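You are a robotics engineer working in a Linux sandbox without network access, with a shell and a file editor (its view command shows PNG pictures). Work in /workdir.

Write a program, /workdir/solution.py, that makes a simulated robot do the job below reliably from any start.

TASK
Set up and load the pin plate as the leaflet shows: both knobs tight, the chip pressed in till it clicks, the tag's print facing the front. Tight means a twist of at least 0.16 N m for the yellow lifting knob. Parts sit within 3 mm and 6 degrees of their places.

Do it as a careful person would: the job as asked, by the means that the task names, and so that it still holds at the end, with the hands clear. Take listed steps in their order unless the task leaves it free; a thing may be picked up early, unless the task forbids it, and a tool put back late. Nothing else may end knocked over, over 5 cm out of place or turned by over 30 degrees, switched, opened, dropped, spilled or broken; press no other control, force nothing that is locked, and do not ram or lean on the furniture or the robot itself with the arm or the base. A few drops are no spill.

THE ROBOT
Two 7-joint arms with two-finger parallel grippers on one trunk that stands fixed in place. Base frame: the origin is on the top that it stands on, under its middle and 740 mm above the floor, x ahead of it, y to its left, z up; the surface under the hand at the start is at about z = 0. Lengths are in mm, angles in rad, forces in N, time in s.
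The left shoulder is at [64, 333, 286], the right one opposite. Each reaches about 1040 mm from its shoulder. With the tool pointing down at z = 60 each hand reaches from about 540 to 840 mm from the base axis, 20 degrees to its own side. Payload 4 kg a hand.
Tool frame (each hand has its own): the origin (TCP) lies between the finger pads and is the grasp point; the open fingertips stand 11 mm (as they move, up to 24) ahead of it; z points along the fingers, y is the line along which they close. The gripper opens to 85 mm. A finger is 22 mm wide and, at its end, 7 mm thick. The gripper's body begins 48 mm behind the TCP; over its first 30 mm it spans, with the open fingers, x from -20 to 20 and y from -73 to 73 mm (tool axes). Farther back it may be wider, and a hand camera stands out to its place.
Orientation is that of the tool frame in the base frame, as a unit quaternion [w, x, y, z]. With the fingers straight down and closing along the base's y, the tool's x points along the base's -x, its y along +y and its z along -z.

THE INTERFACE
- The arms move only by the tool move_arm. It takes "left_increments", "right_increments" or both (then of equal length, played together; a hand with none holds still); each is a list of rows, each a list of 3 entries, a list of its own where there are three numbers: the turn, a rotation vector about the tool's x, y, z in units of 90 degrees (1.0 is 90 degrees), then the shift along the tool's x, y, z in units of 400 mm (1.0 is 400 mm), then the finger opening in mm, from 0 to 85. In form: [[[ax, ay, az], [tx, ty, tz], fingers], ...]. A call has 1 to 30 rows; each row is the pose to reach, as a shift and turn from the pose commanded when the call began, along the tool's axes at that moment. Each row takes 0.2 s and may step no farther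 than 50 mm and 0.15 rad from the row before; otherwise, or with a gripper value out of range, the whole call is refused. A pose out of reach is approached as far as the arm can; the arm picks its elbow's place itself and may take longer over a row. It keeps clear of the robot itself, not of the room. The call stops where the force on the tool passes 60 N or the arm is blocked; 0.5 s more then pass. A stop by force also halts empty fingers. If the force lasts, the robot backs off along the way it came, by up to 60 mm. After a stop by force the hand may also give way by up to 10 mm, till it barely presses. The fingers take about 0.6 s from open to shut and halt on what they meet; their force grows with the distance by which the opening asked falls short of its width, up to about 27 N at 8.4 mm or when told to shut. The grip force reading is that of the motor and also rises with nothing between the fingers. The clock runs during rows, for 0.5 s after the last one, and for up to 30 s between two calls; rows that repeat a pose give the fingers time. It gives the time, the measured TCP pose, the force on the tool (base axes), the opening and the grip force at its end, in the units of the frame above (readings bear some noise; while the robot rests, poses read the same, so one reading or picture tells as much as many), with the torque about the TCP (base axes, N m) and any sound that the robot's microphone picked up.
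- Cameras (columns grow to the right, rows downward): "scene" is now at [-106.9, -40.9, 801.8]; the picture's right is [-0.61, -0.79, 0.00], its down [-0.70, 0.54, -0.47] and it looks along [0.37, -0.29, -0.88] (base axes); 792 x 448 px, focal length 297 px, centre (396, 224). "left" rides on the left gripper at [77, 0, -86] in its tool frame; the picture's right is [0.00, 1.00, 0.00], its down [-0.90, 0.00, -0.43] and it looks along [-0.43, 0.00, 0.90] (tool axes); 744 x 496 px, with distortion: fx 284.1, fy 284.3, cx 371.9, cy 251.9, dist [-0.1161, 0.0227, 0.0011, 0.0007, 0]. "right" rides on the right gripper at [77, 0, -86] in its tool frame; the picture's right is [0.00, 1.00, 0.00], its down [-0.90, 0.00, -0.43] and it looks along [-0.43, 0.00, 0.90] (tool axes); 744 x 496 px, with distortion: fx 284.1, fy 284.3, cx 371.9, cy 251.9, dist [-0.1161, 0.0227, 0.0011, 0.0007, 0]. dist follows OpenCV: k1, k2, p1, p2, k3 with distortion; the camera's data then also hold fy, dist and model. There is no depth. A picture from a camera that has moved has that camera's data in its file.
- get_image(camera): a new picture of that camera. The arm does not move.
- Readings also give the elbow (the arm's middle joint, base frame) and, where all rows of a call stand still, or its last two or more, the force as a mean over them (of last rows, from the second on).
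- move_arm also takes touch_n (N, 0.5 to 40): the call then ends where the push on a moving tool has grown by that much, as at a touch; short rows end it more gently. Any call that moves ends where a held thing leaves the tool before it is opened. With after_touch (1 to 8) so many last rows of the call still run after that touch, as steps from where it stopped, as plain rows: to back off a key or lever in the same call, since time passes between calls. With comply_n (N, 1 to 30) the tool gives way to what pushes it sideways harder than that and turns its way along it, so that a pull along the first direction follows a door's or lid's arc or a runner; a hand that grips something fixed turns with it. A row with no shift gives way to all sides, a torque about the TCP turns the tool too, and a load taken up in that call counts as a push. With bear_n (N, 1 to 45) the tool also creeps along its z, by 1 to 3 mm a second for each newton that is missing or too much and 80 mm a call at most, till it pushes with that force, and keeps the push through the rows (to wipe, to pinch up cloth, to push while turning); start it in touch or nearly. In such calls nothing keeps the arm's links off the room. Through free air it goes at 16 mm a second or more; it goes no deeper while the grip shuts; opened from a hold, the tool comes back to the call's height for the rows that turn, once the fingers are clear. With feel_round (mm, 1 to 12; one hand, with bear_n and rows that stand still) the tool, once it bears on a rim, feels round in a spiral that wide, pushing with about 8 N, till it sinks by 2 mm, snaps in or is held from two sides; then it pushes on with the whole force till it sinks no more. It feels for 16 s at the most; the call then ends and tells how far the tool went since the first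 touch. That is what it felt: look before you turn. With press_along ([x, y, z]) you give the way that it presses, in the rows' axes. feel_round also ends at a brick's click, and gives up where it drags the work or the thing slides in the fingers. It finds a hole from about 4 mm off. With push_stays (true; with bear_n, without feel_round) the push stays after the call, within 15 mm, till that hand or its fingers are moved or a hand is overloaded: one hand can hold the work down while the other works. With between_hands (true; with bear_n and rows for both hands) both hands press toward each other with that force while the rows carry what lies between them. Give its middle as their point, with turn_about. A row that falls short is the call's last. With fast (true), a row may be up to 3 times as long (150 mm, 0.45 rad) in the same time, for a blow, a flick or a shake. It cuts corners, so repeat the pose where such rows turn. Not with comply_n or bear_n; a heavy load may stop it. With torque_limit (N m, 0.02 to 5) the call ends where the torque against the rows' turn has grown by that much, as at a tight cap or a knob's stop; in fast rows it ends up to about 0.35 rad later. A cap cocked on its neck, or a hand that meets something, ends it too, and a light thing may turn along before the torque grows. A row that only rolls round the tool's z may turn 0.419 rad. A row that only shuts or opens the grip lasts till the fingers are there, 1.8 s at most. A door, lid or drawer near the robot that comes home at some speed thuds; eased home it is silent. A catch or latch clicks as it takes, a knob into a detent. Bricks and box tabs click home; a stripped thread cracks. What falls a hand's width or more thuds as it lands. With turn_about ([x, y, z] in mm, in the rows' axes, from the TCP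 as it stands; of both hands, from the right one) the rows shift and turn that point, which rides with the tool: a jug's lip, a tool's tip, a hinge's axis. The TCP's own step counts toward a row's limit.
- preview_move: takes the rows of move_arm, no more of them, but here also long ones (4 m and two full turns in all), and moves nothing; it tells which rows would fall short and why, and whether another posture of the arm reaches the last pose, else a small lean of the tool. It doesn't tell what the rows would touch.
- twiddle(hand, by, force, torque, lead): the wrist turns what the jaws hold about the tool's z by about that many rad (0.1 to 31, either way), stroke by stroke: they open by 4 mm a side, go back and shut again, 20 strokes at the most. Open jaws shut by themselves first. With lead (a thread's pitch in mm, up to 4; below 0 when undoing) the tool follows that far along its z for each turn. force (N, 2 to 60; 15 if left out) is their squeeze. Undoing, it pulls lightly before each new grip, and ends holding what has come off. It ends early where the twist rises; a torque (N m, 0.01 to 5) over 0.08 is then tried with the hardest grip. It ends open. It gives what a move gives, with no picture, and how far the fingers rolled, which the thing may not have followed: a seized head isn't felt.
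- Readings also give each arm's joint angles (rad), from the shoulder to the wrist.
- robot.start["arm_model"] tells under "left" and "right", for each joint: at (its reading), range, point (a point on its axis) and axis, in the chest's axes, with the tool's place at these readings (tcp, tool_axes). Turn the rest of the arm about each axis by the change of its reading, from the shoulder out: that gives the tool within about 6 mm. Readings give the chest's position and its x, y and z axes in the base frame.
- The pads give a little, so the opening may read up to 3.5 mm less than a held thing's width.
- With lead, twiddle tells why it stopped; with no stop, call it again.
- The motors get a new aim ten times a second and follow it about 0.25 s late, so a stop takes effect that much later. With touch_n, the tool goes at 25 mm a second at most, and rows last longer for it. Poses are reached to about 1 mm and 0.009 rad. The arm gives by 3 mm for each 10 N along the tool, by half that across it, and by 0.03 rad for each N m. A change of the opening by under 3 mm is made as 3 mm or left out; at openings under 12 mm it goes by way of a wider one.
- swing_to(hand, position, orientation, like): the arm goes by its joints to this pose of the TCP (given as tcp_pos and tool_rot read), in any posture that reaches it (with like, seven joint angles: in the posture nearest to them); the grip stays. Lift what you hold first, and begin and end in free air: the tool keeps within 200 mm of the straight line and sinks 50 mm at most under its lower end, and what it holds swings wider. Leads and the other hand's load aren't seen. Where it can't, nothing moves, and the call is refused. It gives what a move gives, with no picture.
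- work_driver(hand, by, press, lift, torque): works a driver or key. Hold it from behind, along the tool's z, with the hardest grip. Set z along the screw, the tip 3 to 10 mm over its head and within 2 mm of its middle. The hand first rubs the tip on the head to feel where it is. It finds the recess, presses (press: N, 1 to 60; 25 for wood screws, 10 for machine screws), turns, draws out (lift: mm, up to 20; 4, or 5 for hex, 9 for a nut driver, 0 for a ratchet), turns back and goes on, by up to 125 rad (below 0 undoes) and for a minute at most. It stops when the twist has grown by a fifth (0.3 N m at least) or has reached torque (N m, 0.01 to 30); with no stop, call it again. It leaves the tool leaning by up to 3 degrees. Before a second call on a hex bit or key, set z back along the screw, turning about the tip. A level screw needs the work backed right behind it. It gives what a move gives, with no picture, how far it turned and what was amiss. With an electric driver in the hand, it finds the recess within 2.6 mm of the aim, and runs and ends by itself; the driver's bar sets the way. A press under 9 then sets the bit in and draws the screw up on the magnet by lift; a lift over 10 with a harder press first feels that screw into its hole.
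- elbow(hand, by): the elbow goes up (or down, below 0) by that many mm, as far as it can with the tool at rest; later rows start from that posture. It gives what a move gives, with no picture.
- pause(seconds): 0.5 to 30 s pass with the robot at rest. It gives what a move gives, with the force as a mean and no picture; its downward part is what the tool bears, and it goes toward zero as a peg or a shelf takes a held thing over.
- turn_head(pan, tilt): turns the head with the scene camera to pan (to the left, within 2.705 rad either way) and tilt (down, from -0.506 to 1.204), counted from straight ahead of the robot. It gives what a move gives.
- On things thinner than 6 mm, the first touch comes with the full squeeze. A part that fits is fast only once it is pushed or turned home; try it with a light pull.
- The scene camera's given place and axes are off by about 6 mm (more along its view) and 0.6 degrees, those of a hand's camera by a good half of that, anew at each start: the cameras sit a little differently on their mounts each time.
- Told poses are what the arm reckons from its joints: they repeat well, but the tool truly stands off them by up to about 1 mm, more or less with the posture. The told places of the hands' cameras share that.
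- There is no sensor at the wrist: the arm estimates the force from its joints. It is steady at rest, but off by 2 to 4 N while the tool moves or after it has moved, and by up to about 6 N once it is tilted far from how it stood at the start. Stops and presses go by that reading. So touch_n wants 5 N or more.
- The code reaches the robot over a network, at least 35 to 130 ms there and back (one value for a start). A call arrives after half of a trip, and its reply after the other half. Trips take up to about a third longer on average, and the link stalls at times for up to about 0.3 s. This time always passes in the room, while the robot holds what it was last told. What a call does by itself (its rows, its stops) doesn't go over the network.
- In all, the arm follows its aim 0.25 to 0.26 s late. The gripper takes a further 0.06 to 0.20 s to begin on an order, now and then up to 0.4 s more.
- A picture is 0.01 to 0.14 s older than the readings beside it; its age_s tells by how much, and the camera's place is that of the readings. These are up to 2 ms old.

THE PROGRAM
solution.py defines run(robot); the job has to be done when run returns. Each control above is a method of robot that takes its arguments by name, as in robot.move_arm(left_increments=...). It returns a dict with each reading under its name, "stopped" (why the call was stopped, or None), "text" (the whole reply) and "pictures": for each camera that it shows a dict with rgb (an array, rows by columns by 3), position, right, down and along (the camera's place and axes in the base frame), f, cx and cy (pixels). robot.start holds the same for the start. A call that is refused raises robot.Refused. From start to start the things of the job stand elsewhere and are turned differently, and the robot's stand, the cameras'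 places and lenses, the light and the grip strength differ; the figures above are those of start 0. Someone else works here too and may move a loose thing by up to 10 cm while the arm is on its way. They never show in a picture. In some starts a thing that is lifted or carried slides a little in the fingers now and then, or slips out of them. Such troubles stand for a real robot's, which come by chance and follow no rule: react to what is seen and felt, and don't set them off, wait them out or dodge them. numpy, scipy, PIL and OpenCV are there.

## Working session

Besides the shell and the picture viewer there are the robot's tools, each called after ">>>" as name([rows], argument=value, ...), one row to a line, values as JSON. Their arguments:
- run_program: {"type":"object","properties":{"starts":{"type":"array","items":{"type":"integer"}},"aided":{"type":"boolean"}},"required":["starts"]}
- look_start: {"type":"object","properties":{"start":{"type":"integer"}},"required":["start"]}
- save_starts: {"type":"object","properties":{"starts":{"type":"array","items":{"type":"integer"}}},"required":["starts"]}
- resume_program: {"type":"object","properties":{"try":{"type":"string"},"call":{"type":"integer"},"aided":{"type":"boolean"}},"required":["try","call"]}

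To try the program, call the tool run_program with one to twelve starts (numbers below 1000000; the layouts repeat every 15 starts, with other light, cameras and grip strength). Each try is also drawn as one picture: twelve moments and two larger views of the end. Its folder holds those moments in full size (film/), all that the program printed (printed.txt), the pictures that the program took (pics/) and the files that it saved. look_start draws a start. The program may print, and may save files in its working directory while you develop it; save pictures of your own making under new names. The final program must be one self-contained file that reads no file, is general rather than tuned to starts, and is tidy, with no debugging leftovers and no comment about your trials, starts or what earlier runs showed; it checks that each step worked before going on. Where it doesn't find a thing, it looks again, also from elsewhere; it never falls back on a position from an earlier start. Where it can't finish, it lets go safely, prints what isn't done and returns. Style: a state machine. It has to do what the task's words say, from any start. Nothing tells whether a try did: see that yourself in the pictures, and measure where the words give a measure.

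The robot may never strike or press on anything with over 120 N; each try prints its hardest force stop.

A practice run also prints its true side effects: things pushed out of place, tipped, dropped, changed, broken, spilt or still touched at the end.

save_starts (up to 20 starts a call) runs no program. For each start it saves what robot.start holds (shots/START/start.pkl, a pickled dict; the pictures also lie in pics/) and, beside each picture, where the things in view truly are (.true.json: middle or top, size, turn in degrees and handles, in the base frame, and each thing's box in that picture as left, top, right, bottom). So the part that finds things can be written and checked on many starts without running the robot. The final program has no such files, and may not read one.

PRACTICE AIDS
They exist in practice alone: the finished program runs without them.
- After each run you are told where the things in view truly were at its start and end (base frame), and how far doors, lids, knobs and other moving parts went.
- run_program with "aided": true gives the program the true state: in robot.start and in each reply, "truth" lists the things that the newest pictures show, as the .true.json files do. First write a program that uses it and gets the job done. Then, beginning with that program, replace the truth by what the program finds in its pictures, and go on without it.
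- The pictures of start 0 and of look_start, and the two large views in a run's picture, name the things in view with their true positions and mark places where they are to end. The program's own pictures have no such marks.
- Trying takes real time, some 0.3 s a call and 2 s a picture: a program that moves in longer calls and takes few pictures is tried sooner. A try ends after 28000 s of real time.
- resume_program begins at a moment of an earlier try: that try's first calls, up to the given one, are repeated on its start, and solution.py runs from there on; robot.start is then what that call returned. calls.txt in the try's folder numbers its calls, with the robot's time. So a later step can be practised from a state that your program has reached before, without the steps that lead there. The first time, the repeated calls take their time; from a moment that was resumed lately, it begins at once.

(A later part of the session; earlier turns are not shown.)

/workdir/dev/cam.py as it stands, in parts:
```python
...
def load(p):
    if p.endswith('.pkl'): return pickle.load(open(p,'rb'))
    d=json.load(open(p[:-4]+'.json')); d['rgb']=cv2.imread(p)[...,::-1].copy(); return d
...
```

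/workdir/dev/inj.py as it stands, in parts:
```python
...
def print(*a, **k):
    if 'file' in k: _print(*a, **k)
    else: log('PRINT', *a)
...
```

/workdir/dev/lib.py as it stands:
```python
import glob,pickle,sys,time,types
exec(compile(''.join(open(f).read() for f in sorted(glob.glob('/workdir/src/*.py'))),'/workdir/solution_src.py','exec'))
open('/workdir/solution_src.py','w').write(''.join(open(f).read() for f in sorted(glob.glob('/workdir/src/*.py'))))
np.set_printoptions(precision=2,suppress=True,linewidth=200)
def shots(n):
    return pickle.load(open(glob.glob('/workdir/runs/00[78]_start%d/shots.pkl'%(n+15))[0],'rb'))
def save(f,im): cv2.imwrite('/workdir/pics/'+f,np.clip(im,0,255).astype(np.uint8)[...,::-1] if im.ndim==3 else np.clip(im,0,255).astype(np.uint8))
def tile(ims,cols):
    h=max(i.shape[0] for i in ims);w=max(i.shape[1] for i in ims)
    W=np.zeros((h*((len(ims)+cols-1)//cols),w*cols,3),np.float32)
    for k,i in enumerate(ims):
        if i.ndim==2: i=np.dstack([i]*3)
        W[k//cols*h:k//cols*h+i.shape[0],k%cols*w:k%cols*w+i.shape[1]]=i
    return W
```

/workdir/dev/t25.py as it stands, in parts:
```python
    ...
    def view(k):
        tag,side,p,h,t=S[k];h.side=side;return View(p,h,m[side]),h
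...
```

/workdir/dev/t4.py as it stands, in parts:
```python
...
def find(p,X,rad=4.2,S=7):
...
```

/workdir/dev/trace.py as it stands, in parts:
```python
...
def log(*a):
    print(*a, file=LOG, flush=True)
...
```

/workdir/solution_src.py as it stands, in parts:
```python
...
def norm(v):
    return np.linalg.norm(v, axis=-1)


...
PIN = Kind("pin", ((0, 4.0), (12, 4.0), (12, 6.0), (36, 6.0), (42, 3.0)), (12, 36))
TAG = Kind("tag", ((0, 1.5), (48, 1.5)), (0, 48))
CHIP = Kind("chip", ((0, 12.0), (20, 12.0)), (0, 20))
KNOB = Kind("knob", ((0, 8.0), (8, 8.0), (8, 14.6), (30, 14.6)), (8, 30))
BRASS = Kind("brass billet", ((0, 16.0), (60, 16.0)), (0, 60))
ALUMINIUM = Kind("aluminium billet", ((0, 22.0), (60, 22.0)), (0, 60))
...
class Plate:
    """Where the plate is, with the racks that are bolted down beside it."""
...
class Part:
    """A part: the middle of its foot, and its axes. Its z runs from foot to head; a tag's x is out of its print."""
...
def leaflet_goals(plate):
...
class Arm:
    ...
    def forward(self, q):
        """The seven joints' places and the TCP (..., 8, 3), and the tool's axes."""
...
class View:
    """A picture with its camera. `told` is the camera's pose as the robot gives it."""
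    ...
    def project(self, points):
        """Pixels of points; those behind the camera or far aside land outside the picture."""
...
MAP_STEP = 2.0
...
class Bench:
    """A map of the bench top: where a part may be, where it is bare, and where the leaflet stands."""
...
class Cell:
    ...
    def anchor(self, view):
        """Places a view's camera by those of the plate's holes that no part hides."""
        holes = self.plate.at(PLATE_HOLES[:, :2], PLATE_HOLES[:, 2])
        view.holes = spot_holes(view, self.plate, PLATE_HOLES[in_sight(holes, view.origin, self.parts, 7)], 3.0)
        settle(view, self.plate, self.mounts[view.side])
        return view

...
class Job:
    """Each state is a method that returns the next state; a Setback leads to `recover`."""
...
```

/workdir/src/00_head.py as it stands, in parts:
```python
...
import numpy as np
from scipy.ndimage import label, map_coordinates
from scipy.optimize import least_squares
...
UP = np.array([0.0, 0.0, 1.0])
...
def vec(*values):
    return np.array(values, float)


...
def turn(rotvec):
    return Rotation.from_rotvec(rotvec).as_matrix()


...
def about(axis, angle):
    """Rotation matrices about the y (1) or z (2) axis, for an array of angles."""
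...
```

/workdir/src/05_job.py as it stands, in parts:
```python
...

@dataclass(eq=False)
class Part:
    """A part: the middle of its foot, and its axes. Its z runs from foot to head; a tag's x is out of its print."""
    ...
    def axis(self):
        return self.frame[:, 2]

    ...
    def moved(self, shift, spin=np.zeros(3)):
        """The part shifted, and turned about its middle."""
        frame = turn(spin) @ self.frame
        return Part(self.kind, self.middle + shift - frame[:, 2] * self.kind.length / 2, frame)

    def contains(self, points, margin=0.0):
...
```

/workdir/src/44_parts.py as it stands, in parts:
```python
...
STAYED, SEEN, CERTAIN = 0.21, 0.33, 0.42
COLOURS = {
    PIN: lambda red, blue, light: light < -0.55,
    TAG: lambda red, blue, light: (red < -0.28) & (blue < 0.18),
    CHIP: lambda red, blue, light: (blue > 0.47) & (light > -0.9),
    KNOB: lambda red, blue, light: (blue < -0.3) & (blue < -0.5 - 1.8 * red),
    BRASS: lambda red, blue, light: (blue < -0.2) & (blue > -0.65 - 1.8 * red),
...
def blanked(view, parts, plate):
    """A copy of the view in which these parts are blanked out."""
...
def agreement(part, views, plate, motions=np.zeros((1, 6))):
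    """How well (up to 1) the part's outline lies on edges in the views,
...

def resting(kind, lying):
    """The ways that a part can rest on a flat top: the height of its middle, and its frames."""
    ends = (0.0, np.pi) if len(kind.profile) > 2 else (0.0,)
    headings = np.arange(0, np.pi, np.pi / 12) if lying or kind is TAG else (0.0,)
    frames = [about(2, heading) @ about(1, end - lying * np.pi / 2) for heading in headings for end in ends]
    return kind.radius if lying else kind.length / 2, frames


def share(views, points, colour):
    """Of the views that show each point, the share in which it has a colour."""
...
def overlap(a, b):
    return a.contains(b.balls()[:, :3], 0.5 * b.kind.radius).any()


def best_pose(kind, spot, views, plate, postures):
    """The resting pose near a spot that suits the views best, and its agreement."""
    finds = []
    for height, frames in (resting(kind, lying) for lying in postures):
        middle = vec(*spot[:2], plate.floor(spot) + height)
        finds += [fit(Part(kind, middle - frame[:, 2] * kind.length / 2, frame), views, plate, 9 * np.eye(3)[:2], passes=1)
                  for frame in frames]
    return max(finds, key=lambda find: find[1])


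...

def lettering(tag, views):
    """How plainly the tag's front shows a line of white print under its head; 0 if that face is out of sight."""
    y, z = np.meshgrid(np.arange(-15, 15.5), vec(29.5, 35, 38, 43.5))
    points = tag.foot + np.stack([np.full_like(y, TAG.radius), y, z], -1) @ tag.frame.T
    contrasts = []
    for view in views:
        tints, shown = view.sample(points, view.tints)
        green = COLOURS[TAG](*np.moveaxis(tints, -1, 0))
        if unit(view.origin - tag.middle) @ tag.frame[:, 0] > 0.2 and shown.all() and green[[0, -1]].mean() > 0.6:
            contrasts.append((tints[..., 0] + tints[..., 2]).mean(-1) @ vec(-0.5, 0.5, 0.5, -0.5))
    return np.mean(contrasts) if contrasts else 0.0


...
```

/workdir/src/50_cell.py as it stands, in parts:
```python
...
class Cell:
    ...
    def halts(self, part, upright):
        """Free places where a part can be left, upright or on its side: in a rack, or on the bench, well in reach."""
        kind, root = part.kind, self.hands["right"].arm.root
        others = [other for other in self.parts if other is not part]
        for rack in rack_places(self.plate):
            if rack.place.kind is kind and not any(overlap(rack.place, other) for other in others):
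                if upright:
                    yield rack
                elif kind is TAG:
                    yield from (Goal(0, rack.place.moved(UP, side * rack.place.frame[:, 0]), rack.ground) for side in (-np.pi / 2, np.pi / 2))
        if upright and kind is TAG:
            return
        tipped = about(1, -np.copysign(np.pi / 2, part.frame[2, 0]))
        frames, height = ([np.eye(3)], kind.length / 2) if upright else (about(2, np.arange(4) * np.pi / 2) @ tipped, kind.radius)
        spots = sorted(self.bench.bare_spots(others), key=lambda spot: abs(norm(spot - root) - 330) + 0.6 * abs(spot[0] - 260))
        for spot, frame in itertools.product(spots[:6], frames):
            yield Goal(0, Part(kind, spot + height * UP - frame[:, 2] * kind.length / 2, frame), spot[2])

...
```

```bash
cd /workdir && grep -n -B12 -A14 "PRINT carry: swing_to was refused" runs/022_start62/log.txt | cut -c1-230; grep -n -B16 -A2 "held thing left the tool" runs/022_start63/log.txt | grep -A22 "FETCH brass" | grep -E "FETCH|move_|sighted" | cut -c1-200
```

```text
1239-  sighted [ 111.94 -202.99   29.72] moved [ 0.74 -0.26  0.  ] score 0.47 [('brass billet', [110.0, -203.0, 30.0], 0, 72.0)]
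1240-    892 t1746 move_ l 1  pos [ 112.9 -203.    94.3] F [-0.3  2.   0.5] T [-0.24  0.04  0.08] op 44.2 gf 0.1 q   
1241-    893 t1748 move_ l 10 {'touch_n': 10} pos [ 113.2 -203.1   56.7] F [0.4 1.  1.3] T [-0.15  0.21  0.12] op 44.2 gf 0.0 q [ 1.35  0.83 -0.01  1.47 -0.23  0.9  -1.21]  
1242-    894 t1750 move_ l 2  pos [ 113.3 -203.    56.8] F [0.5 1.2 1.3] T [-0.2   0.21  0.09] op 31.7 gf 31.9 q   
1243-LIFT
1244-    895 t1751 move_ l 3  pos [ 113.9 -203.4   73.7] F [ 0.5  1.  -3.7] T [-0.22  0.1  -0.05] op 31.7 gf 32.1 q   
1245-    896 t1752 move_ l 3  pos [ 113.2 -202.8  146. ] F [-0.1  1.  -4.1] T [-0.2   0.06  0.05] op 31.7 gf 31.8 q   
1246-CARRY
1247-    897 t1755 swing l   pos [ 209.6 -334.9  191.3] F [-0.7 -0.1 -2.6] T [-0.12 -0.06 -0.09] op 31.7 gf 32.3 q [ 1.27  0.88  0.02  0.88 -0.22  1.23 -1.65]  
1248-    898 t1756 swing l   pos [ 182.4 -337.5  169. ] F [-0.5  1.  -4.1] T [-0.12 -0.03  0.07] op 31.7 gf 31.5 q [ 1.31  0.93  0.03  0.86 -0.22  1.26 -1.72]  
1249-    899 t1758 swing l   pos [ 170.4 -337.8  158.1] F [-0.1  1.8 -3.7] T [-0.18  0.06 -0.03] op 31.7 gf 31.8 q [ 1.33  0.95  0.04  0.85 -0.22  1.26 -1.76]  
1250-    900 t1759 swing l   pos [ 163.4 -337.4  151.8] F [ 0.5  2.4 -2.9] T [-0.29  0.17  0.05] op 31.7 gf 31.7 q [ 1.34  0.96  0.04  0.84 -0.23  1.28 -1.78]  
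1251:PRINT carry: swing_to was refused: it found no way there; nothing moved
1252-RECOVER
1253-    901 t1760 move_ l 2  pos [ 163.4 -337.5  152. ] F [ 0.6  2.4 -2.9] T [-0.26  0.19  0.05] op 31.7 gf 32.1 q   
1254-CARRY
1255-    902 t1761 swing l   pos [ 159.3 -337.1  149. ] F [ 0.7  1.8 -4.2] T [-0.25  0.14 -0.05] op 31.7 gf 31.4 q [ 1.35  0.96  0.04  0.84 -0.23  1.28 -1.79]  
1256:PRINT carry: swing_to was refused: it found no way there; nothing moved
1257-RECOVER
1258-    903 t1762 move_ l 2  pos [ 159.6 -337.   149.3] F [ 0.6  1.8 -4.1] T [-0.26  0.13 -0.06] op 31.7 gf 31.4 q   
1259-CARRY
1260-    904 t1764 swing l   pos [ 356.4 -294.7  145.9] F [-0.8  0.8 -3.9] T [-0.11 -0.07 -0.14] op 31.7 gf 31.6 q [ 1.05  0.99  0.    0.79 -0.18  1.27 -2.05]  
1261-SEAT
1262-    905 t1764 picture 182 left truth [('brass billet', [354.0, -298.0, 119.0], 0, 132.0)]
1263-  bias [-0. -0. -0.] at [ 356.   -296.     29.72]
1264-    906 t1765 move_ l 1  pos [ 356.6 -294.6  146.6] F [-0.4  1.1 -3.7] T [-0.25 -0.01 -0.06] op 31.7 gf 31.6 q   
1265-    907 t1771 move_ l 25 {'touch_n': 8.0} pos [ 355.9 -294.6   57. ] F [-0.4  1.5 -0.6] T [-0.18  0.03 -0.08] op 31.7 gf 32.4 q [ 1.05  1.08  0.    0.9  -0.2   1.07 -2.01] stopped in row 25 (left hand): the force on the tool 
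1266-RELEASE
1267-    908 t1772 move_ l 2  pos [ 355.9 -294.6   57. ] F [-0.1  0.6  1. ] T [-0.1   0.06 -0.11] op 44.5 gf 0.0 q   
1268-    909 t1774 move_ l 3  pos [ 356.3 -295.3   77.6] F [ 0.5  1.5 -0.6] T [-0.26  0.05 -0.05] op 44.5 gf 0.1 q   
1269-    910 t1775 move_ l 3  pos [ 356.8 -294.8  146.2] F [-0.7  0.7  0. ] T [-0.05 -0.14 -0.1 ] op 44.2 gf 0.0 q   
1270-    911 t1775 picture 183 left truth []
1371-FETCH brass billet [   3.2 -665.5   29.6]->[ 245.3 -442.4   49.6] right c2.4 open44 pick(l-11 h-105) place(l-11 h-60) foot[10. -0. 57.]
1373-    983 t1910 move_ r 2  pos [ 133.6 -694.4  333.6] F [ 3.8 -1.4  0.8] T [ 0.25  0.5  -0.1 ] op 44.5 gf 0.0 q   
1376-  sighted [   3.17 -665.39   29.61] moved [-0.07  0.08  0.  ] score 0.55 [('brass billet', [4.0, -665.0, 30.0], 0, -39.0)]
1377-    986 t1914 move_ r 3  pos [   2.9 -666.5   94.4] F [ 2.9 -1.2  1.3] T [0.05 0.39 0.04] op 44.5 gf 0.0 q   
1379-  sighted [   2.57 -666.12   29.61] moved [-0.6  -0.72  0.  ] score 0.60 [('brass billet', [4.0, -665.0, 30.0], 0, -39.0)]
1380-    988 t1915 move_ r 1  pos [   2.4 -667.1   94.8] F [ 2.6 -1.   0.2] T [ 0.13  0.35 -0.03] op 44.5 gf 0.0 q   
1381-    989 t1917 move_ r 10 {'touch_n': 10} pos [   2.3 -666.6   57.2] F [ 1.9 -2.1  2.4] T [0.12 0.18 0.02] op 44.0 gf 0.1 q [-1.73  0.61  0.04  2.   -0.05  0.73 -0.03]  
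1382-    990 t1919 move_ r 2  pos [   2.5 -667.2   57.6] F [ 2.4 -3.2  1.4] T [ 0.03  0.28 -0.02] op 31.9 gf 27.4 q   
1384-    991 t1920 move_ r 3  pos [   1.8 -667.3   73.6] F [ 2.1 -1.4 -4.6] T [ 0.2   0.24 -0.19] op 31.9 gf 27.8 q   
1385:    992 t1922 move_ r 4  pos [   2.5 -667.5  165.6] F [1.4 0.5 0.1] T [-0.11  0.18 -0.07] op 0.0 gf 18.2 q  stopped in row 4 (right hand): the held thing left the tool; the commanded pose is now 
1388:    993 t1922 move_ r 2  pos [   2.5 -667.4  165.5] F [1.4 0.5 0.1] T [-0.12  0.19 -0.06] op 0.0 gf 18.2 q  stopped in row 1 (right hand): the held thing left the tool; the commanded pose is now 
1389-    994 t1923 move_ r 2  pos [   2.5 -667.4  165.5] F [1.4 0.5 0.1] T [-0.12  0.18 -0.06] op 8.1 gf 0.1 q   
1446-FETCH brass billet [ -46.9 -667.    15.6]L->[ 356.  -346.    15.6] RELAY lying right c2.1 open44 pick(l11 h-178) place(l11 h180) foot[-11.  -0.  10.]
1448-    1026 t2017 move_ r 2  pos [ 133.4 -694.1  333.9] F [ 1.2 -1.4  0.2] T [ 0.11  0.13 -0.17] op 44.0 gf 0.0 q   
1451-  sighted [ -46.55 -666.8    15.61] moved [0.33 0.21 0.  ] score 0.56 [('brass billet', [-46.0, -666.0, 16.0], 90, -88.0)]
1452-    1029 t2022 move_ r 3  pos [ -25.6 -666.    60. ] F [ 1.9 -1.2  2.1] T [ 0.1   0.23 -0.01] op 44.0 gf 0.1 q   
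1454-  sighted [ -46.52 -666.98   15.61] moved [ 0.03 -0.18  0.  ] score 0.53 [('brass billet', [-46.0, -666.0, 16.0], 90, -88.0)]
1455-    1031 t2023 move_ r 1  pos [ -25.6 -665.9   60.7] F [ 2.  -1.1  2.1] T [0.09 0.25 0.  ] op 44.0 gf 0.1 q   
1456-    1032 t2025 move_ r 9 {'touch_n': 10} pos [ -25.4 -666.3   27.9] F [ 2.1 -0.9  1.3] T [0.06 0.17 0.  ] op 44.0 gf 0.2 q [-1.29  0.65  0.49  2.24 -0.32  0.3  -1.12]  
1457-    1033 t2027 move_ r 2  pos [ -25.3 -666.2   28. ] F [ 2.1 -1.5  1.4] T [ 0.05  0.17 -0.06] op 31.6 gf 27.8 q   
1459-    1034 t2028 move_ r 3  pos [ -24.8 -666.2   43.2] F [ 1.9 -0.7 -2.7] T [ 0.    0.16 -0.24] op 31.6 gf 28.1 q   
1460:    1035 t2030 move_ r 3  pos [ -25.3 -665.8  130.5] F [ 3.7 -1.   0.1] T [ 0.26  0.47 -0.24] op 0.0 gf 21.0 q  stopped in row 3 (right hand): the held thing left the tool; the commanded pose is 
1463-    1036 t2031 move_ r 2  pos [ -25.2 -665.9  130.5] F [ 3.7 -1.2  0.2] T [ 0.24  0.42 -0.27] op 0.0 gf 21.0 q   
```

```bash
cd /workdir && cat > dev/rlib.py <<'EOF'
exec(open('/workdir/dev/lib.py').read())
import re
KINDS={k.name:k for k in (PIN,TAG,CHIP,KNOB,BRASS,ALUMINIUM)}
NAMES={'nest pin':PIN,'green order tag':TAG,'blue data chip':CHIP,'yellow lifting knob':KNOB,'brass billet':BRASS,'aluminium billet':ALUMINIUM}
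def surveys(run):
    """per survey: picture numbers, last call number"""
    out=[];on=False
    for l in open('/workdir/runs/%s/log.txt'%run):
        if l.startswith('SURVEY'): out.append([[],0]);on=True
        elif l[0]!=' ' : on=False
        elif on:
            m=re.match(r'\s+(\d+) t\d+ picture (\d+)',l)
            if m: out[-1][0].append(int(m[2]));out[-1][1]=int(m[1])
    return out
def load_job(run,call):
    """the job as of the last choose before that call"""
    st=pickle.load(open('/workdir/shots/0/start.pkl','rb'))
    J=Job(types.SimpleNamespace(start=st));c=J.cell
    fs=sorted(glob.glob('/workdir/runs/%s/state*.pkl'%run));prev=[f for f in fs if int(f[-8:-4])<call]
    s=pickle.load(open(prev[-1] if prev else fs[0],'rb'))
    c.plate=Plate(*s['plate']);c.mounts=s['mounts'];c.bench=Bench.__new__(Bench);c.bench.__dict__.update(s['bench'])
    if prev:
        c.parts=[Part(KINDS[k],f,m) for k,f,m in s['parts']];G=leaflet_goals(c.plate)
        for k,f,done,i in s['goals']:
            g=min(G,key=lambda g:norm(g.place.foot-f));g.done=done;g.part=None if i is None else c.parts[i];J.goals.append(g)
    def setq(h,q):
        p,a=h.arm.forward(q);c.readings[h.side+'_joint angles']=q;c.readings[h.side+'_tcp_pos']=p[7]
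    for h in c.hands.values(): setq(h,c.parking[h.side]);h.swing=(lambda q,h=h:setq(h,q));h.grip=lambda o:0
    return J
def load_views(run,ids,c):
    V=[];T={}
    for i in ids:
        s,p,h,t=pickle.load(open('/workdir/runs/%s/p%03d.pkl'%(run,i),'rb'))
        V.append(c.anchor(View(p,h,c.mounts[s])))
        t=t or [];t=t['things'] if isinstance(t,dict) else t
        for o in t:
            if o['name'] in NAMES: T[(o['name'],*o['centre'])]=o
    return V,list(T.values())
def crop(v,p,r,size):
    u=v.project(p);d=norm(p-v.origin);s=r*v.focal[0]/d
    M=np.float32([[2*s/size,0,u[0]-s],[0,2*s/size,u[1]-s]])
    return cv2.warpAffine(v.rgb,M,(size,size),flags=cv2.INTER_CUBIC|cv2.WARP_INVERSE_MAP)
EOF
python3 - <<'EOF'
import re,glob,collections,numpy as np
S=collections.defaultdict(list)
for f in glob.glob('/workdir/runs/022_*/log.txt'):
    on=False
    for l in open(f):
        if l[0]!=' ': on=l.startswith('SURVEY')
        m=re.match(r'  sighting (.*?) \[(.*?)\] score (\S+)',l)
        if m: S[m[1],on,f[-10:-8] if m[1]=='tag' else ''].append(float(m[3]))
for k in sorted(S): print(k,len(S[k]),np.percentile(S[k],[0,2,10,50,90,100]).round(2))
EOF
grep -h "cpu" runs/022_start6[0-4]/log.txt | sed 's/.*cpu//' | tr '\n' ' '
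```

```text
('aluminium billet', False, '') 8 [0.43 0.44 0.46 0.51 0.58 0.59]
('aluminium billet', True, '') 36 [0.42 0.43 0.46 0.5  0.56 0.57]
('brass billet', False, '') 7 [0.45 0.45 0.47 0.51 0.55 0.57]
('brass billet', True, '') 24 [0.45 0.45 0.46 0.5  0.52 0.55]
('chip', False, '') 5 [0.5  0.5  0.5  0.53 0.55 0.55]
('chip', True, '') 76 [0.21 0.22 0.25 0.31 0.61 0.66]
('knob', False, '') 9 [0.49 0.49 0.49 0.51 0.52 0.53]
('knob', True, '') 58 [0.51 0.54 0.56 0.58 0.6  0.61]
('pin', False, '') 75 [0.04 0.1  0.3  0.45 0.54 0.61]
('pin', True, '') 713 [0.24 0.36 0.44 0.54 0.57 0.6 ]
('tag', False, '61') 1 [0.56 0.56 0.56 0.56 0.56 0.56]
('tag', False, '62') 1 [0.57 0.57 0.57 0.57 0.57 0.57]
('tag', False, '64') 1 [0.58 0.58 0.58 0.58 0.58 0.58]
('tag', False, '68') 1 [0.52 0.52 0.52 0.52 0.52 0.52]
('tag', True, '61') 3 [0.24 0.25 0.3  0.56 0.58 0.58]
('tag', True, '62') 3 [0.51 0.51 0.51 0.53 0.56 0.57]
('tag', True, '63') 11 [0.29 0.29 0.3  0.34 0.39 0.39]
('tag', True, '64') 10 [0.31 0.31 0.32 0.36 0.38 0.39]
('tag', True, '68') 8 [0.5  0.5  0.51 0.55 0.57 0.59]
 6.5  21.1  41.8  57.9  49.2  25.7  33.0  21.8  20.8  22.4  27.6  24.5  5.7  5.8  26.0  30.1  3.2  7.4  7.5  3.3  1.4  11.5  22.1  50.0  19.6  18.1  22.5  5.5  2.6  8.0  1.3  7.2  6.0  13.6  34.1  10.7  5.6  4.3  4.0  4.0  2.2  2.5  5.9  5.5  5.5  5.3  2.3  1.4  4.8  18.6  21.1  3.4  5.1  6.1  2.5  2.5  2.9  7.1  4.8  2.0  2.2  2.4  1.4 
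```

```bash
cd /workdir && grep -n "FETCH tag" runs/022_start64/log.txt | cut -c1-200; awk '/FETCH tag/{n++} n==2' runs/022_start64/log.txt | head -30 | cut -c1-210; echo; awk '/DROP 5/{n++} n==1' runs/022_start63/log.txt | head -32 | cut -c1-190
```

```text
683:FETCH tag [ 169.6 -649.6   26.6]->[ 131.7 -511.5   30.6] right c1.6 open15 pick(l-22 h-90) place(l-22 h-90) foot[14. -0. 40.]
756:FETCH tag [ 169.6 -649.6   26.6]->[ 131.7 -511.5   30.6] right c2.6 open15 pick(l22 h90) place(l22 h90) foot[-14.  -0.  40.]
1417:FETCH tag [ 132.  -512.8   43.6]L->[ 358.  -344.     1.1] RELAY lying right c6.4 open60 pick(l-45 h-180) place(l45 h90) foot[-11. -24.  21.]
FETCH tag [ 169.6 -649.6   26.6]->[ 131.7 -511.5   30.6] right c2.6 open15 pick(l22 h90) place(l22 h90) foot[-14.  -0.  40.]
    535 t1002 swing l   pos [405.7 413.7 333.8] F [ 1.2 -3.4 -0.1] T [0.29 0.08 0.2 ] op 85.3 gf 0.0 q [-1.24  0.4  -1.41  1.62  0.39  1.46  2.76]  
    536 t1004 move_ r 2  pos [ 133.8 -694.3  334.2] F [ 0.3  0.4 -0.5] T [-0.22 -0.09 -0.01] op 14.9 gf 0.0 q   
    537 t1014 swing r   pos [ 169.9 -652.   125.7] F [0.6 0.6 1.8] T [-0.45 -0.03  0.02] op 14.9 gf 0.0 q [-1.64  0.65 -0.47  1.76  0.15  1.17  2.68]  
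    538 t1014 picture 116 right truth [('green order tag', [171.0, -654.0, 33.0], 15, 89.0)]
  sighted [ 170.72 -656.66   26.56] moved [ 1.08 -7.09  0.  ] score 0.66 [('green order tag', [171.0, -654.0, 33.0], 15, 89.0)]
    539 t1015 move_ r 2  pos [ 170.7 -659.1   82.8] F [0.8 0.8 1.7] T [-0.18  0.15  0.1 ] op 14.9 gf 0.1 q   
    540 t1015 picture 117 right truth [('green order tag', [171.0, -654.0, 33.0], 15, 89.0)]
  sighted [ 170.82 -657.26   26.56] moved [ 0.1  -0.61  0.  ] score 0.68 [('green order tag', [171.0, -654.0, 33.0], 15, 89.0)]
    541 t1016 move_ r 1  pos [ 170.9 -660.3   83. ] F [1.  0.1 2.9] T [-0.09  0.17  0.1 ] op 14.9 gf 0.2 q   
    542 t1018 move_ r 10 {'touch_n': 10} pos [ 170.8 -659.6   45. ] F [0.5 0.1 1.1] T [-0.17  0.    0.08] op 14.9 gf 0.0 q [-1.6   0.81 -0.42  1.79  0.21  0.99  2.65]  
    543 t1020 move_ r 2  pos [ 170.4 -659.5   44.8] F [-1.4  0.3  1.1] T [-0.13  0.08  0.15] op 3.2 gf 24.1 q   
LIFT
    544 t1021 move_ r 3  pos [ 170.7 -659.7   61.2] F [0.  1.2 0. ] T [-0.19 -0.16  0.05] op 3.2 gf 23.9 q   
    545 t1022 move_ r 3  pos [ 170.9 -660.2  125.4] F [-0.2 -0.3  1.6] T [-0.09 -0.03 -0.12] op 3.2 gf 23.6 q   
CARRY
    546 t1024 swing r   pos [ 131.2 -514.   125.8] F [1.1 0.5 0.9] T [-0.19  0.1   0.  ] op 3.2 gf 24.1 q [-1.83  0.44 -0.63  2.22  0.14  0.94  2.66]  
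SEAT
    547 t1024 picture 118 right truth [('green order tag', [131.0, -509.0, 111.0], 15, 90.0)]
  bias [ 0.19  0.29 -0.21] at [ 131.73 -511.54   30.56]
    548 t1025 move_ r 1  pos [ 132.1 -513.2  125.6] F [0.8 0.8 1. ] T [-0.23  0.05  0.04] op 3.2 gf 24.7 q   
    549 t1030 move_ r 22 {'touch_n': 8.0} pos [ 132.  -513.3   53.8] F [0.  0.3 2.4] T [-0.14 -0.03  0.08] op 3.2 gf 24.2 q [-1.73  0.64 -0.52  2.29  0.27  0.69  2.56] stopped in row 21 (right hand): the force 
RELEASE
    550 t1031 move_ r 2  pos [ 132.  -513.3   53.7] F [-0.2  0.1  1.4] T [-0.18 -0.03  0.07] op 14.9 gf 0.0 q   
    551 t1032 move_ r 3  pos [ 131.8 -513.9   73.9] F [0.6 0.5 1.6] T [-0.29  0.05 -0.03] op 14.9 gf 0.1 q   
    552 t1033 move_ r 2  pos [ 131.8 -513.7  125.9] F [-0.5  0.2  0.4] T [-0.07 -0.23 -0.09] op 14.9 gf 0.1 q   
    553 t1033 picture 119 right truth [('green order tag', [132.0, -509.0, 38.0], 18, 90.0)]
  sighting tag [ 131.73 -511.54   30.56] score 0.58 [-0.04 -0.52  0.  ] [('green order tag', [132.0, -509.0, 38.0], 18, 90.0)]
CHOOSE
FETCH chip [ 172.  -136.8   25.6]->[ 265.9 -261.6   22.1] left c1.7 open36 pick(l0 h135) place(l0 h135) foot[-2. -0. 35.]

DROP 5 ('tag', 'descent') at [ 131.2 -514.2   97.4]
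    655 t1294 move_ r 15 {'touch_n': 8.0} pos [ 131.3 -514.4   87.7] F [ 0.3 -0.8  1.4] T [0.01 0.01 0.09] op 0.0 gf 18.1 q [-1.31  0.46  0.04  2.28 -0.14  0.79 -0.1 ] stopped in row 4 (righ
    656 t1295 move_ r 2  pos [ 131.3 -514.3   90.3] F [ 0.9 -0.6 -0.4] T [0.01 0.04 0.01] op 0.0 gf 22.1 q   
    657 t1296 move_ r 2  pos [ 134.3 -514.7   90.2] F [ 0.2 -0.1  0. ] T [-0.09 -0.02 -0.06] op 0.0 gf 22.7 q   
    658 t1298 move_ r 3  pos [ 128.4 -514.2   91.3] F [ 1.1 -0.5  1.1] T [ 0.14  0.12 -0.04] op 0.0 gf 22.4 q   
    659 t1299 move_ r 2  pos [ 131.  -514.6   91.2] F [ 0.6 -0.3  0.7] T [0.   0.07 0.  ] op 0.0 gf 23.1 q   
    660 t1300 move_ r 2  pos [ 131.2 -514.    87.9] F [ 0.8 -1.3  2. ] T [0.06 0.07 0.06] op 0.0 gf 17.9 q   
    661 t1317 move_ r 2 {'bear_n': 12, 'feel_round': 4} pos [ 133.6 -519.3   85.7] F [ 1.2 -2.  12.2] T [ 0.12  0.13 -0.01] op 0.0 gf 18.6 q [-1.3   0.47  0.05  2.27 -0.15  0.79 -0.09]  the 
    662 t1318 move_ r 2  pos [ 133.4 -519.2   85.9] F [ 1.2 -2.5  4.2] T [ 0.11  0.14 -0.02] op 0.0 gf 17.5 q   
    663 t1319 move_ r 2  pos [ 134.9 -519.1   85.7] F [-1.6 -2.1  3.6] T [ 0.01  0.13 -0.05] op 0.0 gf 17.9 q   
    664 t1321 move_ r 4  pos [ 130.4 -519.1   86. ] F [ 2.6 -2.2  2.8] T [0.26 0.25 0.13] op 0.0 gf 18.0 q   
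    665 t1322 move_ r 2  pos [ 132.9 -519.1   86. ] F [ 1.5 -2.1  2.6] T [0.08 0.24 0.1 ] op 0.0 gf 18.1 q   
    666 t1323 move_ r 2  pos [ 133.5 -519.2   85.5] F [ 1.7 -1.9 11. ] T [0.08 0.18 0.1 ] op 0.0 gf 17.6 q   
PRINT seat: the tag does not go in
RECOVER
    667 t1324 move_ r 2  pos [ 133.5 -519.3   85.5] F [ 1.7 -1.9 11. ] T [0.08 0.17 0.09] op 0.0 gf 18.1 q   
    668 t1326 move_ r 2  pos [ 133.5 -519.3   86. ] F [ 1.4 -0.7 -0.5] T [-0.03  0.24  0.1 ] op 8.1 gf 0.1 q   
    669 t1327 move_ r 3  pos [ 133.4 -518.1  104.2] F [ 2.  -1.3 -1.5] T [ 0.18  0.16 -0.02] op 8.1 gf 0.0 q   
SURVEY
    670 t1328 move_ r 2  pos [ 133.3 -518.4  104.2] F [ 1.9 -1.3 -1.8] T [ 0.2   0.16 -0.04] op 84.8 gf 0.1 q   
    671 t1334 swing r   pos [ 148.3 -648.1  307.4] F [ 1.3 -0.7 -0.3] T [ 0.15  0.16 -0.21] op 84.8 gf 0.0 q [-1.12  0.07  0.11  1.78  0.08  1.3  -1.76]  
    672 t1334 picture 145 right truth []
    673 t1338 swing r   pos [  89.  -503.3  294.2] F [ 2.4 -1.5  0.1] T [ 0.37  0.28 -0.11] op 84.8 gf 0.1 q [-1.42 -0.31 -0.    2.15 -0.    1.3  -0.68]  
    674 t1338 picture 146 right truth []
    675 t1342 swing r   pos [ 262.7 -399.7  244. ] F [ 1.5 -1.8  0.5] T [ 0.26  0.06 -0.07] op 84.8 gf 0.1 q [-0.35 -0.15 -0.01  2.21 -0.    1.08  0.34]  
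    676 t1342 picture 147 right truth []
    677 t1344 swing r   pos [ 271.5 -274.8  259.1] F [ 1.9 -2.1  1.4] T [ 0.31  0.1  -0.12] op 84.8 gf 0.0 q [ 0.21 -0.02 -0.09  2.06  0.04  1.27  0.2 ]  
    678 t1344 picture 148 right truth []
    679 t1347 swing r   pos [ 271.9 -410.3  178.8] F [2.2 0.  1.4] T [ 0.04  0.29 -0.02] op 84.8 gf 0.0 q [-0.45  0.12  0.02  2.22 -0.08  0.96 -0.36]  
    680 t1347 picture 149 right truth []
    681 t1350 swing r   pos [ 230.9 -650.7  303.6] F [ 0.9 -0.8  1.1] T [ 0.16  0.19 -0.22] op 84.8 gf 0.2 q [-1.    0.14  0.1   1.71 -0.01  1.28  0.41]  
    682 t1350 picture 150 right truth []
```

```bash
cd /workdir && python3 - <<'EOF'
s=open('src/44_parts.py').read()
s=s.replace('''def resting(kind, lying):''','''def fit_free(part, views, plate, spreads=(6, 6, 4, 3, 2, 1.5, 1, 0.5)):
    """Fits a part that may be askew in any way, by random motions of these sizes in turn."""
    kind, random = part.kind, np.random.default_rng(0)
    for spread in spreads:
        motions = random.normal(0, spread, (1000, 6)) * random.uniform(0, 1, (1000, 1)) * np.repeat((1, 2 / kind.length), 3)
        scores = agreement(part, views, plate, motions)
        part = part.moved(*motions[scores.argmax()].reshape(2, 3))
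    if kind is TAG:
        return part, scores.max()
    x, y, z = -part.axis if len(kind.profile) == 2 and part.axis[2] < 0 else part.axis
    tilt = np.arctan2(np.hypot(x, y), z)
    square = np.round(tilt / (np.pi / 2)) * np.pi / 2
    frame = about(2, np.arctan2(y, x)) @ about(1, square if abs(tilt - square) < 0.08 else tilt)
    return centred(kind, part.middle, frame), scores.max()


def resting(kind, lying):''')
s=s.replace('''def lettering(tag, views):''','''def blobs(kind, views, bench):
    """Places at any height where the views agree on a lump of the kind's colour, the likeliest first."""
    steps = vec(5, MAP_STEP, MAP_STEP)
    points = bench.points + np.arange(3, 100, steps[0])[:, None, None, None] * UP
    votes = np.stack([share(views, layer, COLOURS[kind]) ** 3 * bench.open for layer in points])
    size = max(0.7 * kind.radius, 6)
    rank = gaussian_filter(votes, size / steps, mode="constant") - 2 * gaussian_filter(votes, 3 * size / steps, mode="constant")
    tops = (rank == maximum_filter(rank, 7)) & (rank > 0.02)
    return points[tops][np.argsort(-rank[tops])]


def search_askew(kind, views, plate, bench, known):
    """A part that leans on something or lies on top of other parts, or None."""
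    views = [blanked(view, known, plate) for view in views]
    for spot in blobs(kind, views, bench)[:4]:
        near = sorted(views, key=lambda view: norm(view.origin - spot))[:8]
        finds = [fit_free(centred(kind, spot, frame), near, plate, (6, 4)) for frame in Rotation.random(40, 0).as_matrix()]
        finds = [fit_free(part, views, plate) for part, _ in sorted(finds, key=lambda find: -find[1])[:4]]
        part, score = max(finds, key=lambda find: find[1])
        print('     spot', spot, part.middle, part.axis, '%.2f' % score, np.round([f[1] for f in finds], 2))
        if score > CERTAIN and not any(overlap(other, part) for other in known):
            return part
    return None


def lettering(tag, views):''')
s=s.replace("Part(kind, middle - frame[:, 2] * kind.length / 2, frame)","centred(kind, middle, frame)")
open('src/44_parts.py','w').write(s)
s=open('src/05_job.py').read()
s=s.replace('''        frame = turn(spin) @ self.frame
        return Part(self.kind, self.middle + shift - frame[:, 2] * self.kind.length / 2, frame)
''','''        return centred(self.kind, self.middle + shift, turn(spin) @ self.frame)
''')
s=s.replace('''@dataclass(eq=False)
class Goal:''','''def centred(kind, middle, frame):
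    return Part(kind, middle - frame[:, 2] * kind.length / 2, frame)


@dataclass(eq=False)
class Goal:''')
open('src/05_job.py','w').write(s)
s=open('src/50_cell.py').read()
s=s.replace("Part(kind, spot + height * UP - frame[:, 2] * kind.length / 2, frame)","centred(kind, spot + height * UP, frame)")
open('src/50_cell.py','w').write(s)
s=open('src/00_head.py').read()
s=s.replace("from scipy.ndimage import label, map_coordinates","from scipy.ndimage import gaussian_filter, label, map_coordinates, maximum_filter")
open('src/00_head.py','w').write(s)
EOF
cat > dev/t41.py <<'EOF'
exec(open('/workdir/dev/rlib.py').read())
# free search for every dropped part that the surveys show
seen=set()
for run in sys.argv[1:]:
    for ids,call in surveys(run):
        J=load_job(run,call+1);c=J.cell
        if not c.parts: continue
        V,T=load_views(run,ids,c)
        for o in T:
            k=NAMES[o['name']];p=vec(*o['centre'])
            if not((3<o['tilt']<177) or p[2]>60) or (run,*p) in seen: continue
            seen.add((run,*p));t0=time.process_time()
            known=[q for q in c.parts if not(q.kind is k and norm(q.middle-p)<25)]
            print(run,len(V),o['name'],p,o['tilt'],o['yaw'])
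            r=search_askew(k,V,c.plate,c.bench,known)
            print('   ->',r and '%.1f'%norm(r.middle-p),r and r.axis,'%.0fs'%(time.process_time()-t0),flush=True)
EOF
export OPENBLAS_NUM_THREADS=1; (timeout 570 python3 dev/t41.py 022_start64 022_start63  > /tmp/a0.txt 2>&1 &  timeout 570 python3 dev/t41.py 022_start68 022_start60 022_start62 > /tmp/a1.txt 2>&1; wait); cat /tmp/a0.txt /tmp/a1.txt | cut -c1-130
```

```text
022_start64 13 nest pin [ 198. -475.   26.] 90 33.0
     spot [296.   194.    32.56] [302.28 198.76  38.02] [ 0.41  0.59 -0.69] 0.21 [0.21 0.21 0.21 0.2 ]
     spot [54.   22.   87.56] [65.56  4.51 90.02] [0.21 0.95 0.24] 0.27 [0.21 0.24 0.24 0.27]
     spot [220.   194.    37.56] [215.79 198.76  34.88] [ 0.25 -0.7   0.67] 0.16 [0.15 0.15 0.16 0.15]
     spot [ 270.   -766.     82.56] [ 264.43 -765.75   91.59] [ 0.05 -0.97 -0.23] 0.08 [0.08 0.08 0.07 0.07]
   -> None None 7s
022_start64 13 nest pin [ 254. -473.   26.] 90 20.0
     spot [222.   194.    32.56] [240.49 201.79  28.49] [-0.09 -0.96 -0.27] 0.25 [0.25 0.25 0.23 0.23]
     spot [148.   194.    32.56] [149.57 208.33  12.36] [-0.11  0.62 -0.78] 0.20 [0.2  0.17 0.2  0.17]
     spot [-122.     18.     87.56] [-119.83   30.29   66.31] [-0.82  0.39 -0.41] 0.21 [0.21 0.15 0.15 0.17]
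     spot [54.   22.   87.56] [52.13 22.05 98.79] [ 0.94 -0.01 -0.33] 0.21 [0.16 0.21 0.21 0.18]
   -> None None 7s
022_start64 13 green order tag [ 171. -654.   33.] 15 89.0
     spot [ 170.   -648.     37.56] [ 170.13 -652.93   31.29] [0.01 0.97 0.26] 0.65 [0.65 0.65 0.33 0.65]
   -> 2.2 [0.01 0.97 0.26] 5s
022_start64 17 green order tag [ 132. -509.   38.] 18 90.0
     spot [ 134.   -488.     32.56] [ 116.7  -497.26   29.83] [0.49 0.68 0.54] 0.32 [0.23 0.12 0.32 0.22]
     spot [ 132.   -498.     57.56] [ 131.09 -508.29   37.07] [-0.02  0.3  -0.95] 0.57 [0.56 0.57 0.55 0.34]
   -> 1.5 [-0.02  0.3  -0.95] 6s
022_start64 13 brass billet [ 350. -626.   16.] 90 90.0
     spot [ 342.   -622.     17.56] [ 350.09 -625.4    16.33] [1.   0.01 0.  ] 0.63 [0.63 0.63 0.63 0.63]
   -> 0.7 [1.   0.01 0.  ] 4s
022_start63 16 nest pin [ 248. -366.   26.] 90 33.0
     spot [56.   20.   87.61] [58.93 15.67 81.07] [0.55 0.15 0.82] 0.19 [0.16 0.19 0.16 0.17]
     spot [296.   194.    32.61] [293.4  198.93  35.7 ] [ 0.09  0.6  -0.8 ] 0.20 [0.17 0.2  0.16 0.16]
     spot [-92.   168.    92.61] [-90.77 146.99 104.56] [-0.61 -0.75 -0.24] 0.21 [0.11 0.17 0.2  0.21]
     spot [408.   188.    72.61] [396.25 196.74  52.38] [-0.13  0.69  0.71] 0.23 [0.2  0.22 0.15 0.23]
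   -> None None 6s
022_start63 15 nest pin [ 263. -372.   26.] 90 92.0
     spot [56.   20.   87.61] [63.72 10.24 88.25] [-0.09  1.    0.  ] 0.26 [0.26 0.17 0.22 0.25]
     spot [294.   194.    32.61] [296.72 208.53  17.04] [-0.59 -0.33  0.73] 0.18 [0.15 0.18 0.11 0.17]
     spot [250.   162.    92.61] [246.83 159.12 101.8 ] [ 0.27  0.34 -0.9 ] 0.21 [0.21 0.2  0.19 0.19]
     spot [144.   192.    37.61] [161.29 200.48  21.48] [-0.    0.57 -0.82] 0.16 [0.12 0.16 0.14 0.12]
   -> None None 6s
022_start63 13 nest pin [ 269. -676.   22.] 90 112.0
     spot [ 254.   -678.     22.61] [ 248.93 -667.88    6.93] [ 0.  0. -1.] 0.47 [0.47 0.42 0.37 0.47]
   -> 26.4 [ 0.  0. -1.] 4s
022_start63 13 green order tag [ 132. -514.   37.] 16 89.0
     spot [ 132.   -526.     42.61] [ 131.11 -514.15   36.29] [ 0.    0.27 -0.96] 0.64 [0.64 0.38 0.62 0.37]
   -> 1.2 [ 0.    0.27 -0.96] 4s
022_start63 13 brass billet [ -46. -666.   16.] 90 -88.0
     spot [ -52.   -666.     17.61] [ -46.91 -667.04   15.71] [1.   0.02 0.  ] 0.55 [0.55 0.55 0.55 0.55]
   -> 1.4 [1.   0.02 0.  ] 4s
022_start63 13 brass billet [ -31. -679.   16.] 90 -88.0
     spot [ -28.   -680.     22.61] [ -32.05 -680.09   16.05] [-1.   -0.04  0.  ] 0.55 [0.55 0.55 0.55 0.55]
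   -> 1.5 [-1.   -0.04  0.  ] 4s
022_start68 13 nest pin [ 138. -589.   26.] 90 59.0
     spot [220.   114.    12.48] [220.02 112.54  14.97] [ 0.62  0.25 -0.74] 0.25 [0.25 0.21 0.22 0.25]
     spot [140.   114.    12.48] [144.11 117.46   2.16] [-0.95 -0.17  0.28] 0.25 [0.24 0.24 0.25 0.25]
     spot [54.   22.   87.48] [67.25 12.12 92.11] [-0.24  0.94 -0.24] 0.28 [0.23 0.23 0.23 0.28]
     spot [298.   114.    12.48] [300.83 113.64  13.24] [ 0.65  0.3  -0.69] 0.23 [0.23 0.23 0.23 0.21]
   -> None None 8s
022_start68 13 nest pin [ 249. -593.   26.] 90 159.0
     spot [140.   114.    12.48] [135.23 116.25   3.57] [ 0.97 -0.17  0.19] 0.25 [0.24 0.25 0.25 0.24]
     spot [300.   114.    12.48] [301.54 113.8   12.31] [ 0.64  0.32 -0.7 ] 0.24 [0.17 0.21 0.24 0.21]
     spot [220.   110.    17.48] [225.24 106.53  24.71] [ 0.24  0.42 -0.87] 0.26 [0.26 0.23 0.25 0.21]
     spot [54.   22.   87.48] [66.64 11.65 91.55] [-0.28  0.91 -0.3 ] 0.26 [0.24 0.23 0.23 0.26]
   -> None None 8s
022_start68 9 yellow lifting knob [ 108. -705.   75.] 0 100.0
     spot [ 108.   -708.     82.48] [ 108.08 -705.22   74.31] [0.07 0.11 0.99] 0.54 [0.46 0.54 0.45 0.54]
   -> 0.7 [0.07 0.11 0.99] 3s
022_start60 9 nest pin [ 223. -569.    6.] 90 -41.0
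     spot [-72.  192.   87.7] [-79.66 183.7   78.  ] [-0.74  0.5  -0.44] 0.14 [0.13 0.14 0.08 0.12]
     spot [54.  22.  87.7] [ 50.27  22.57 101.99] [ 0.99 -0.13  0.  ] 0.20 [0.2  0.18 0.14 0.15]
     spot [296.  194.   32.7] [300.79 206.68  15.61] [ 0.48  0.53 -0.69] 0.21 [0.19 0.21 0.19 0.19]
     spot [404.  190.   87.7] [400.35 191.2   89.18] [ 0.31 -0.04 -0.95] 0.19 [0.19 0.19 0.19 0.19]
   -> None None 6s
022_start60 10 nest pin [ 159. -366.   26.] 90 50.0
     spot [54.  22.  87.7] [65.77  3.45 90.2 ] [-0.15 -0.98 -0.13] 0.28 [0.23 0.2  0.28 0.24]
     spot [406.  190.   82.7] [403.54 201.17  75.97] [ 0.21 -0.27 -0.94] 0.19 [0.18 0.16 0.17 0.19]
     spot [274.   38.   87.7] [281.16  46.57  88.59] [-0.36  0.29 -0.88] 0.21 [0.13 0.18 0.2  0.21]
     spot [-100.   -20.     7.7] [-112.56  -11.67   11.95] [-0.1  -0.99  0.13] 0.22 [0.22 0.2  0.22 0.22]
   -> None None 7s
022_start60 15 nest pin [ 236. -328.   26.] 90 -80.0
     spot [54.  22.  87.7] [55.39 16.75 81.8 ] [0.7  0.39 0.59] 0.24 [0.21 0.24 0.21 0.2 ]
     spot [ 230.  -324.    22.7] [ 231.8  -311.93   28.96] [0. 0. 1.] 0.47 [0.38 0.38 0.47 0.47]
   -> 16.9 [0. 0. 1.] 6s
022_start62 9 nest pin [ 207. -594.    6.] 90 5.0
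     spot [296.   194.    32.72] [302.27 198.23  38.53] [ 0.42  0.61 -0.67] 0.21 [0.21 0.16 0.21 0.2 ]
     spot [56.   20.   87.72] [65.95  4.46 90.08] [0.21 0.92 0.34] 0.26 [0.22 0.23 0.21 0.26]
     spot [220.   194.    37.72] [213.75 198.64  56.74] [ 0.16  0.55 -0.82] 0.19 [0.18 0.19 0.15 0.15]
     spot [-116.    -20.      7.72] [-110.66  -17.85    3.26] [0.98 0.21 0.  ] 0.16 [0.14 0.16 0.16 0.14]
   -> None None 6s
022_start62 9 nest pin [ 276. -569.    6.] 90 -145.0
     spot [ 280.   -560.     12.72] [ 276.76 -569.49    5.14] [-0.55  0.83  0.  ] 0.34 [0.34 0.28 0.28 0.25]
     spot [296.   194.    32.72] [302.08 201.1   30.68] [ 0.48  0.77 -0.41] 0.19 [0.17 0.19 0.19 0.18]
     spot [220.   194.    32.72] [214.09 202.75  20.29] [-0.26  0.53 -0.81] 0.18 [0.18 0.15 0.15 0.15]
     spot [56.   20.   87.72] [66.55  7.09 90.53] [0.01 1.   0.  ] 0.22 [0.22 0.22 0.22 0.22]
   -> None None 7s
022_start62 13 nest pin [ 132. -486.   26.] 89 175.0
     spot [222.   194.    32.72] [241.   214.25  24.8 ] [0.07 0.52 0.85] 0.25 [0.25 0.21 0.19 0.25]
     spot [148.   194.    32.72] [150.57 202.64  19.09] [-0.04  0.56 -0.83] 0.22 [0.16 0.22 0.22 0.22]
     spot [54.   22.   87.72] [ 48.52  19.78 104.57] [ 1.   -0.02 -0.09] 0.24 [0.2  0.17 0.19 0.24]
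     spot [-108.     28.     87.72] [-112.83   37.88   79.28] [ 0.12 -0.04  0.99] 0.22 [0.19 0.11 0.12 0.22]
   -> None None 7s
022_start62 11 nest pin [ 148. -447.   26.] 90 132.0
     spot [296.   194.    32.72] [301.52 199.97  29.78] [ 0.45  0.73 -0.5 ] 0.19 [0.18 0.19 0.19 0.18]
     spot [56.   20.   87.72] [72.65  7.31 96.76] [-0.39  0.88 -0.28] 0.26 [0.26 0.24 0.22 0.22]
     spot [220.   194.    37.72] [223.89 198.94  28.97] [-0.23 -0.45  0.86] 0.17 [0.16 0.14 0.12 0.17]
     spot [410.   190.    72.72] [399.48 190.77  45.14] [ 0.11 -0.76 -0.64] 0.24 [0.21 0.24 0.17 0.22]
   -> None None 6s
022_start62 17 nest pin [ 289. -259.   26.] 90 -149.0
     spot [296.   194.    32.72] [290.89 191.8   39.88] [-0.22  0.47 -0.86] 0.15 [0.13 0.15 0.08 0.14]
     spot [54.   22.   87.72] [61.78 25.4  86.22] [-0.58  0.49 -0.66] 0.22 [0.22 0.13 0.19 0.19]
     spot [220.   194.    32.72] [211.22 204.41  48.06] [-0.04  0.54 -0.84] 0.21 [0.17 0.16 0.21 0.18]
     spot [-110.    -20.      7.72] [-111.98   -7.73   -0.83] [-0.92  0.34 -0.21] 0.16 [0.16 0.14 0.1  0.16]
   -> None None 8s
022_start62 13 nest pin [ 228. -668.   22.] 90 91.0
     spot [296.   194.    32.72] [302.63 203.08  18.22] [ 0.36  0.58 -0.73] 0.21 [0.21 0.21 0.18 0.13]
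     spot [54.   22.   87.72] [68.81  7.24 93.48] [ 0.2  -0.95  0.25] 0.24 [0.22 0.21 0.21 0.24]
     spot [220.   194.    37.72] [215.5  202.69  19.22] [-0.31  0.59 -0.75] 0.20 [0.17 0.2  0.15 0.15]
     spot [-114.    -20.      7.72] [-122.16  -12.47    1.4 ] [-0.85 -0.52  0.  ] 0.16 [0.14 0.13 0.09 0.16]
   -> None None 7s
022_start62 17 aluminium billet [ 177. -189.   22.] 90 90.0
     spot [ -82.   -854.     77.72] [ -77.19 -862.17   75.2 ] [0.96 0.08 0.25] 0.13 [0.11 0.09 0.13 0.12]
     spot [ 270.   -642.     17.72] [ 276.1  -639.55   15.92] [-1.   -0.01  0.  ] 0.24 [0.24 0.23 0.24 0.2 ]
     spot [ 196.   -642.     17.72] [ 186.67 -656.1    -7.07] [ 0.05 -0.99  0.1 ] 0.39 [0.27 0.3  0.29 0.39]
     spot [ 234.   -636.     22.72] [ 233.74 -625.44   16.39] [ 0.04 -0.49  0.87] 0.14 [0.14 0.11 0.08 0.09]
   -> None None 7s
```

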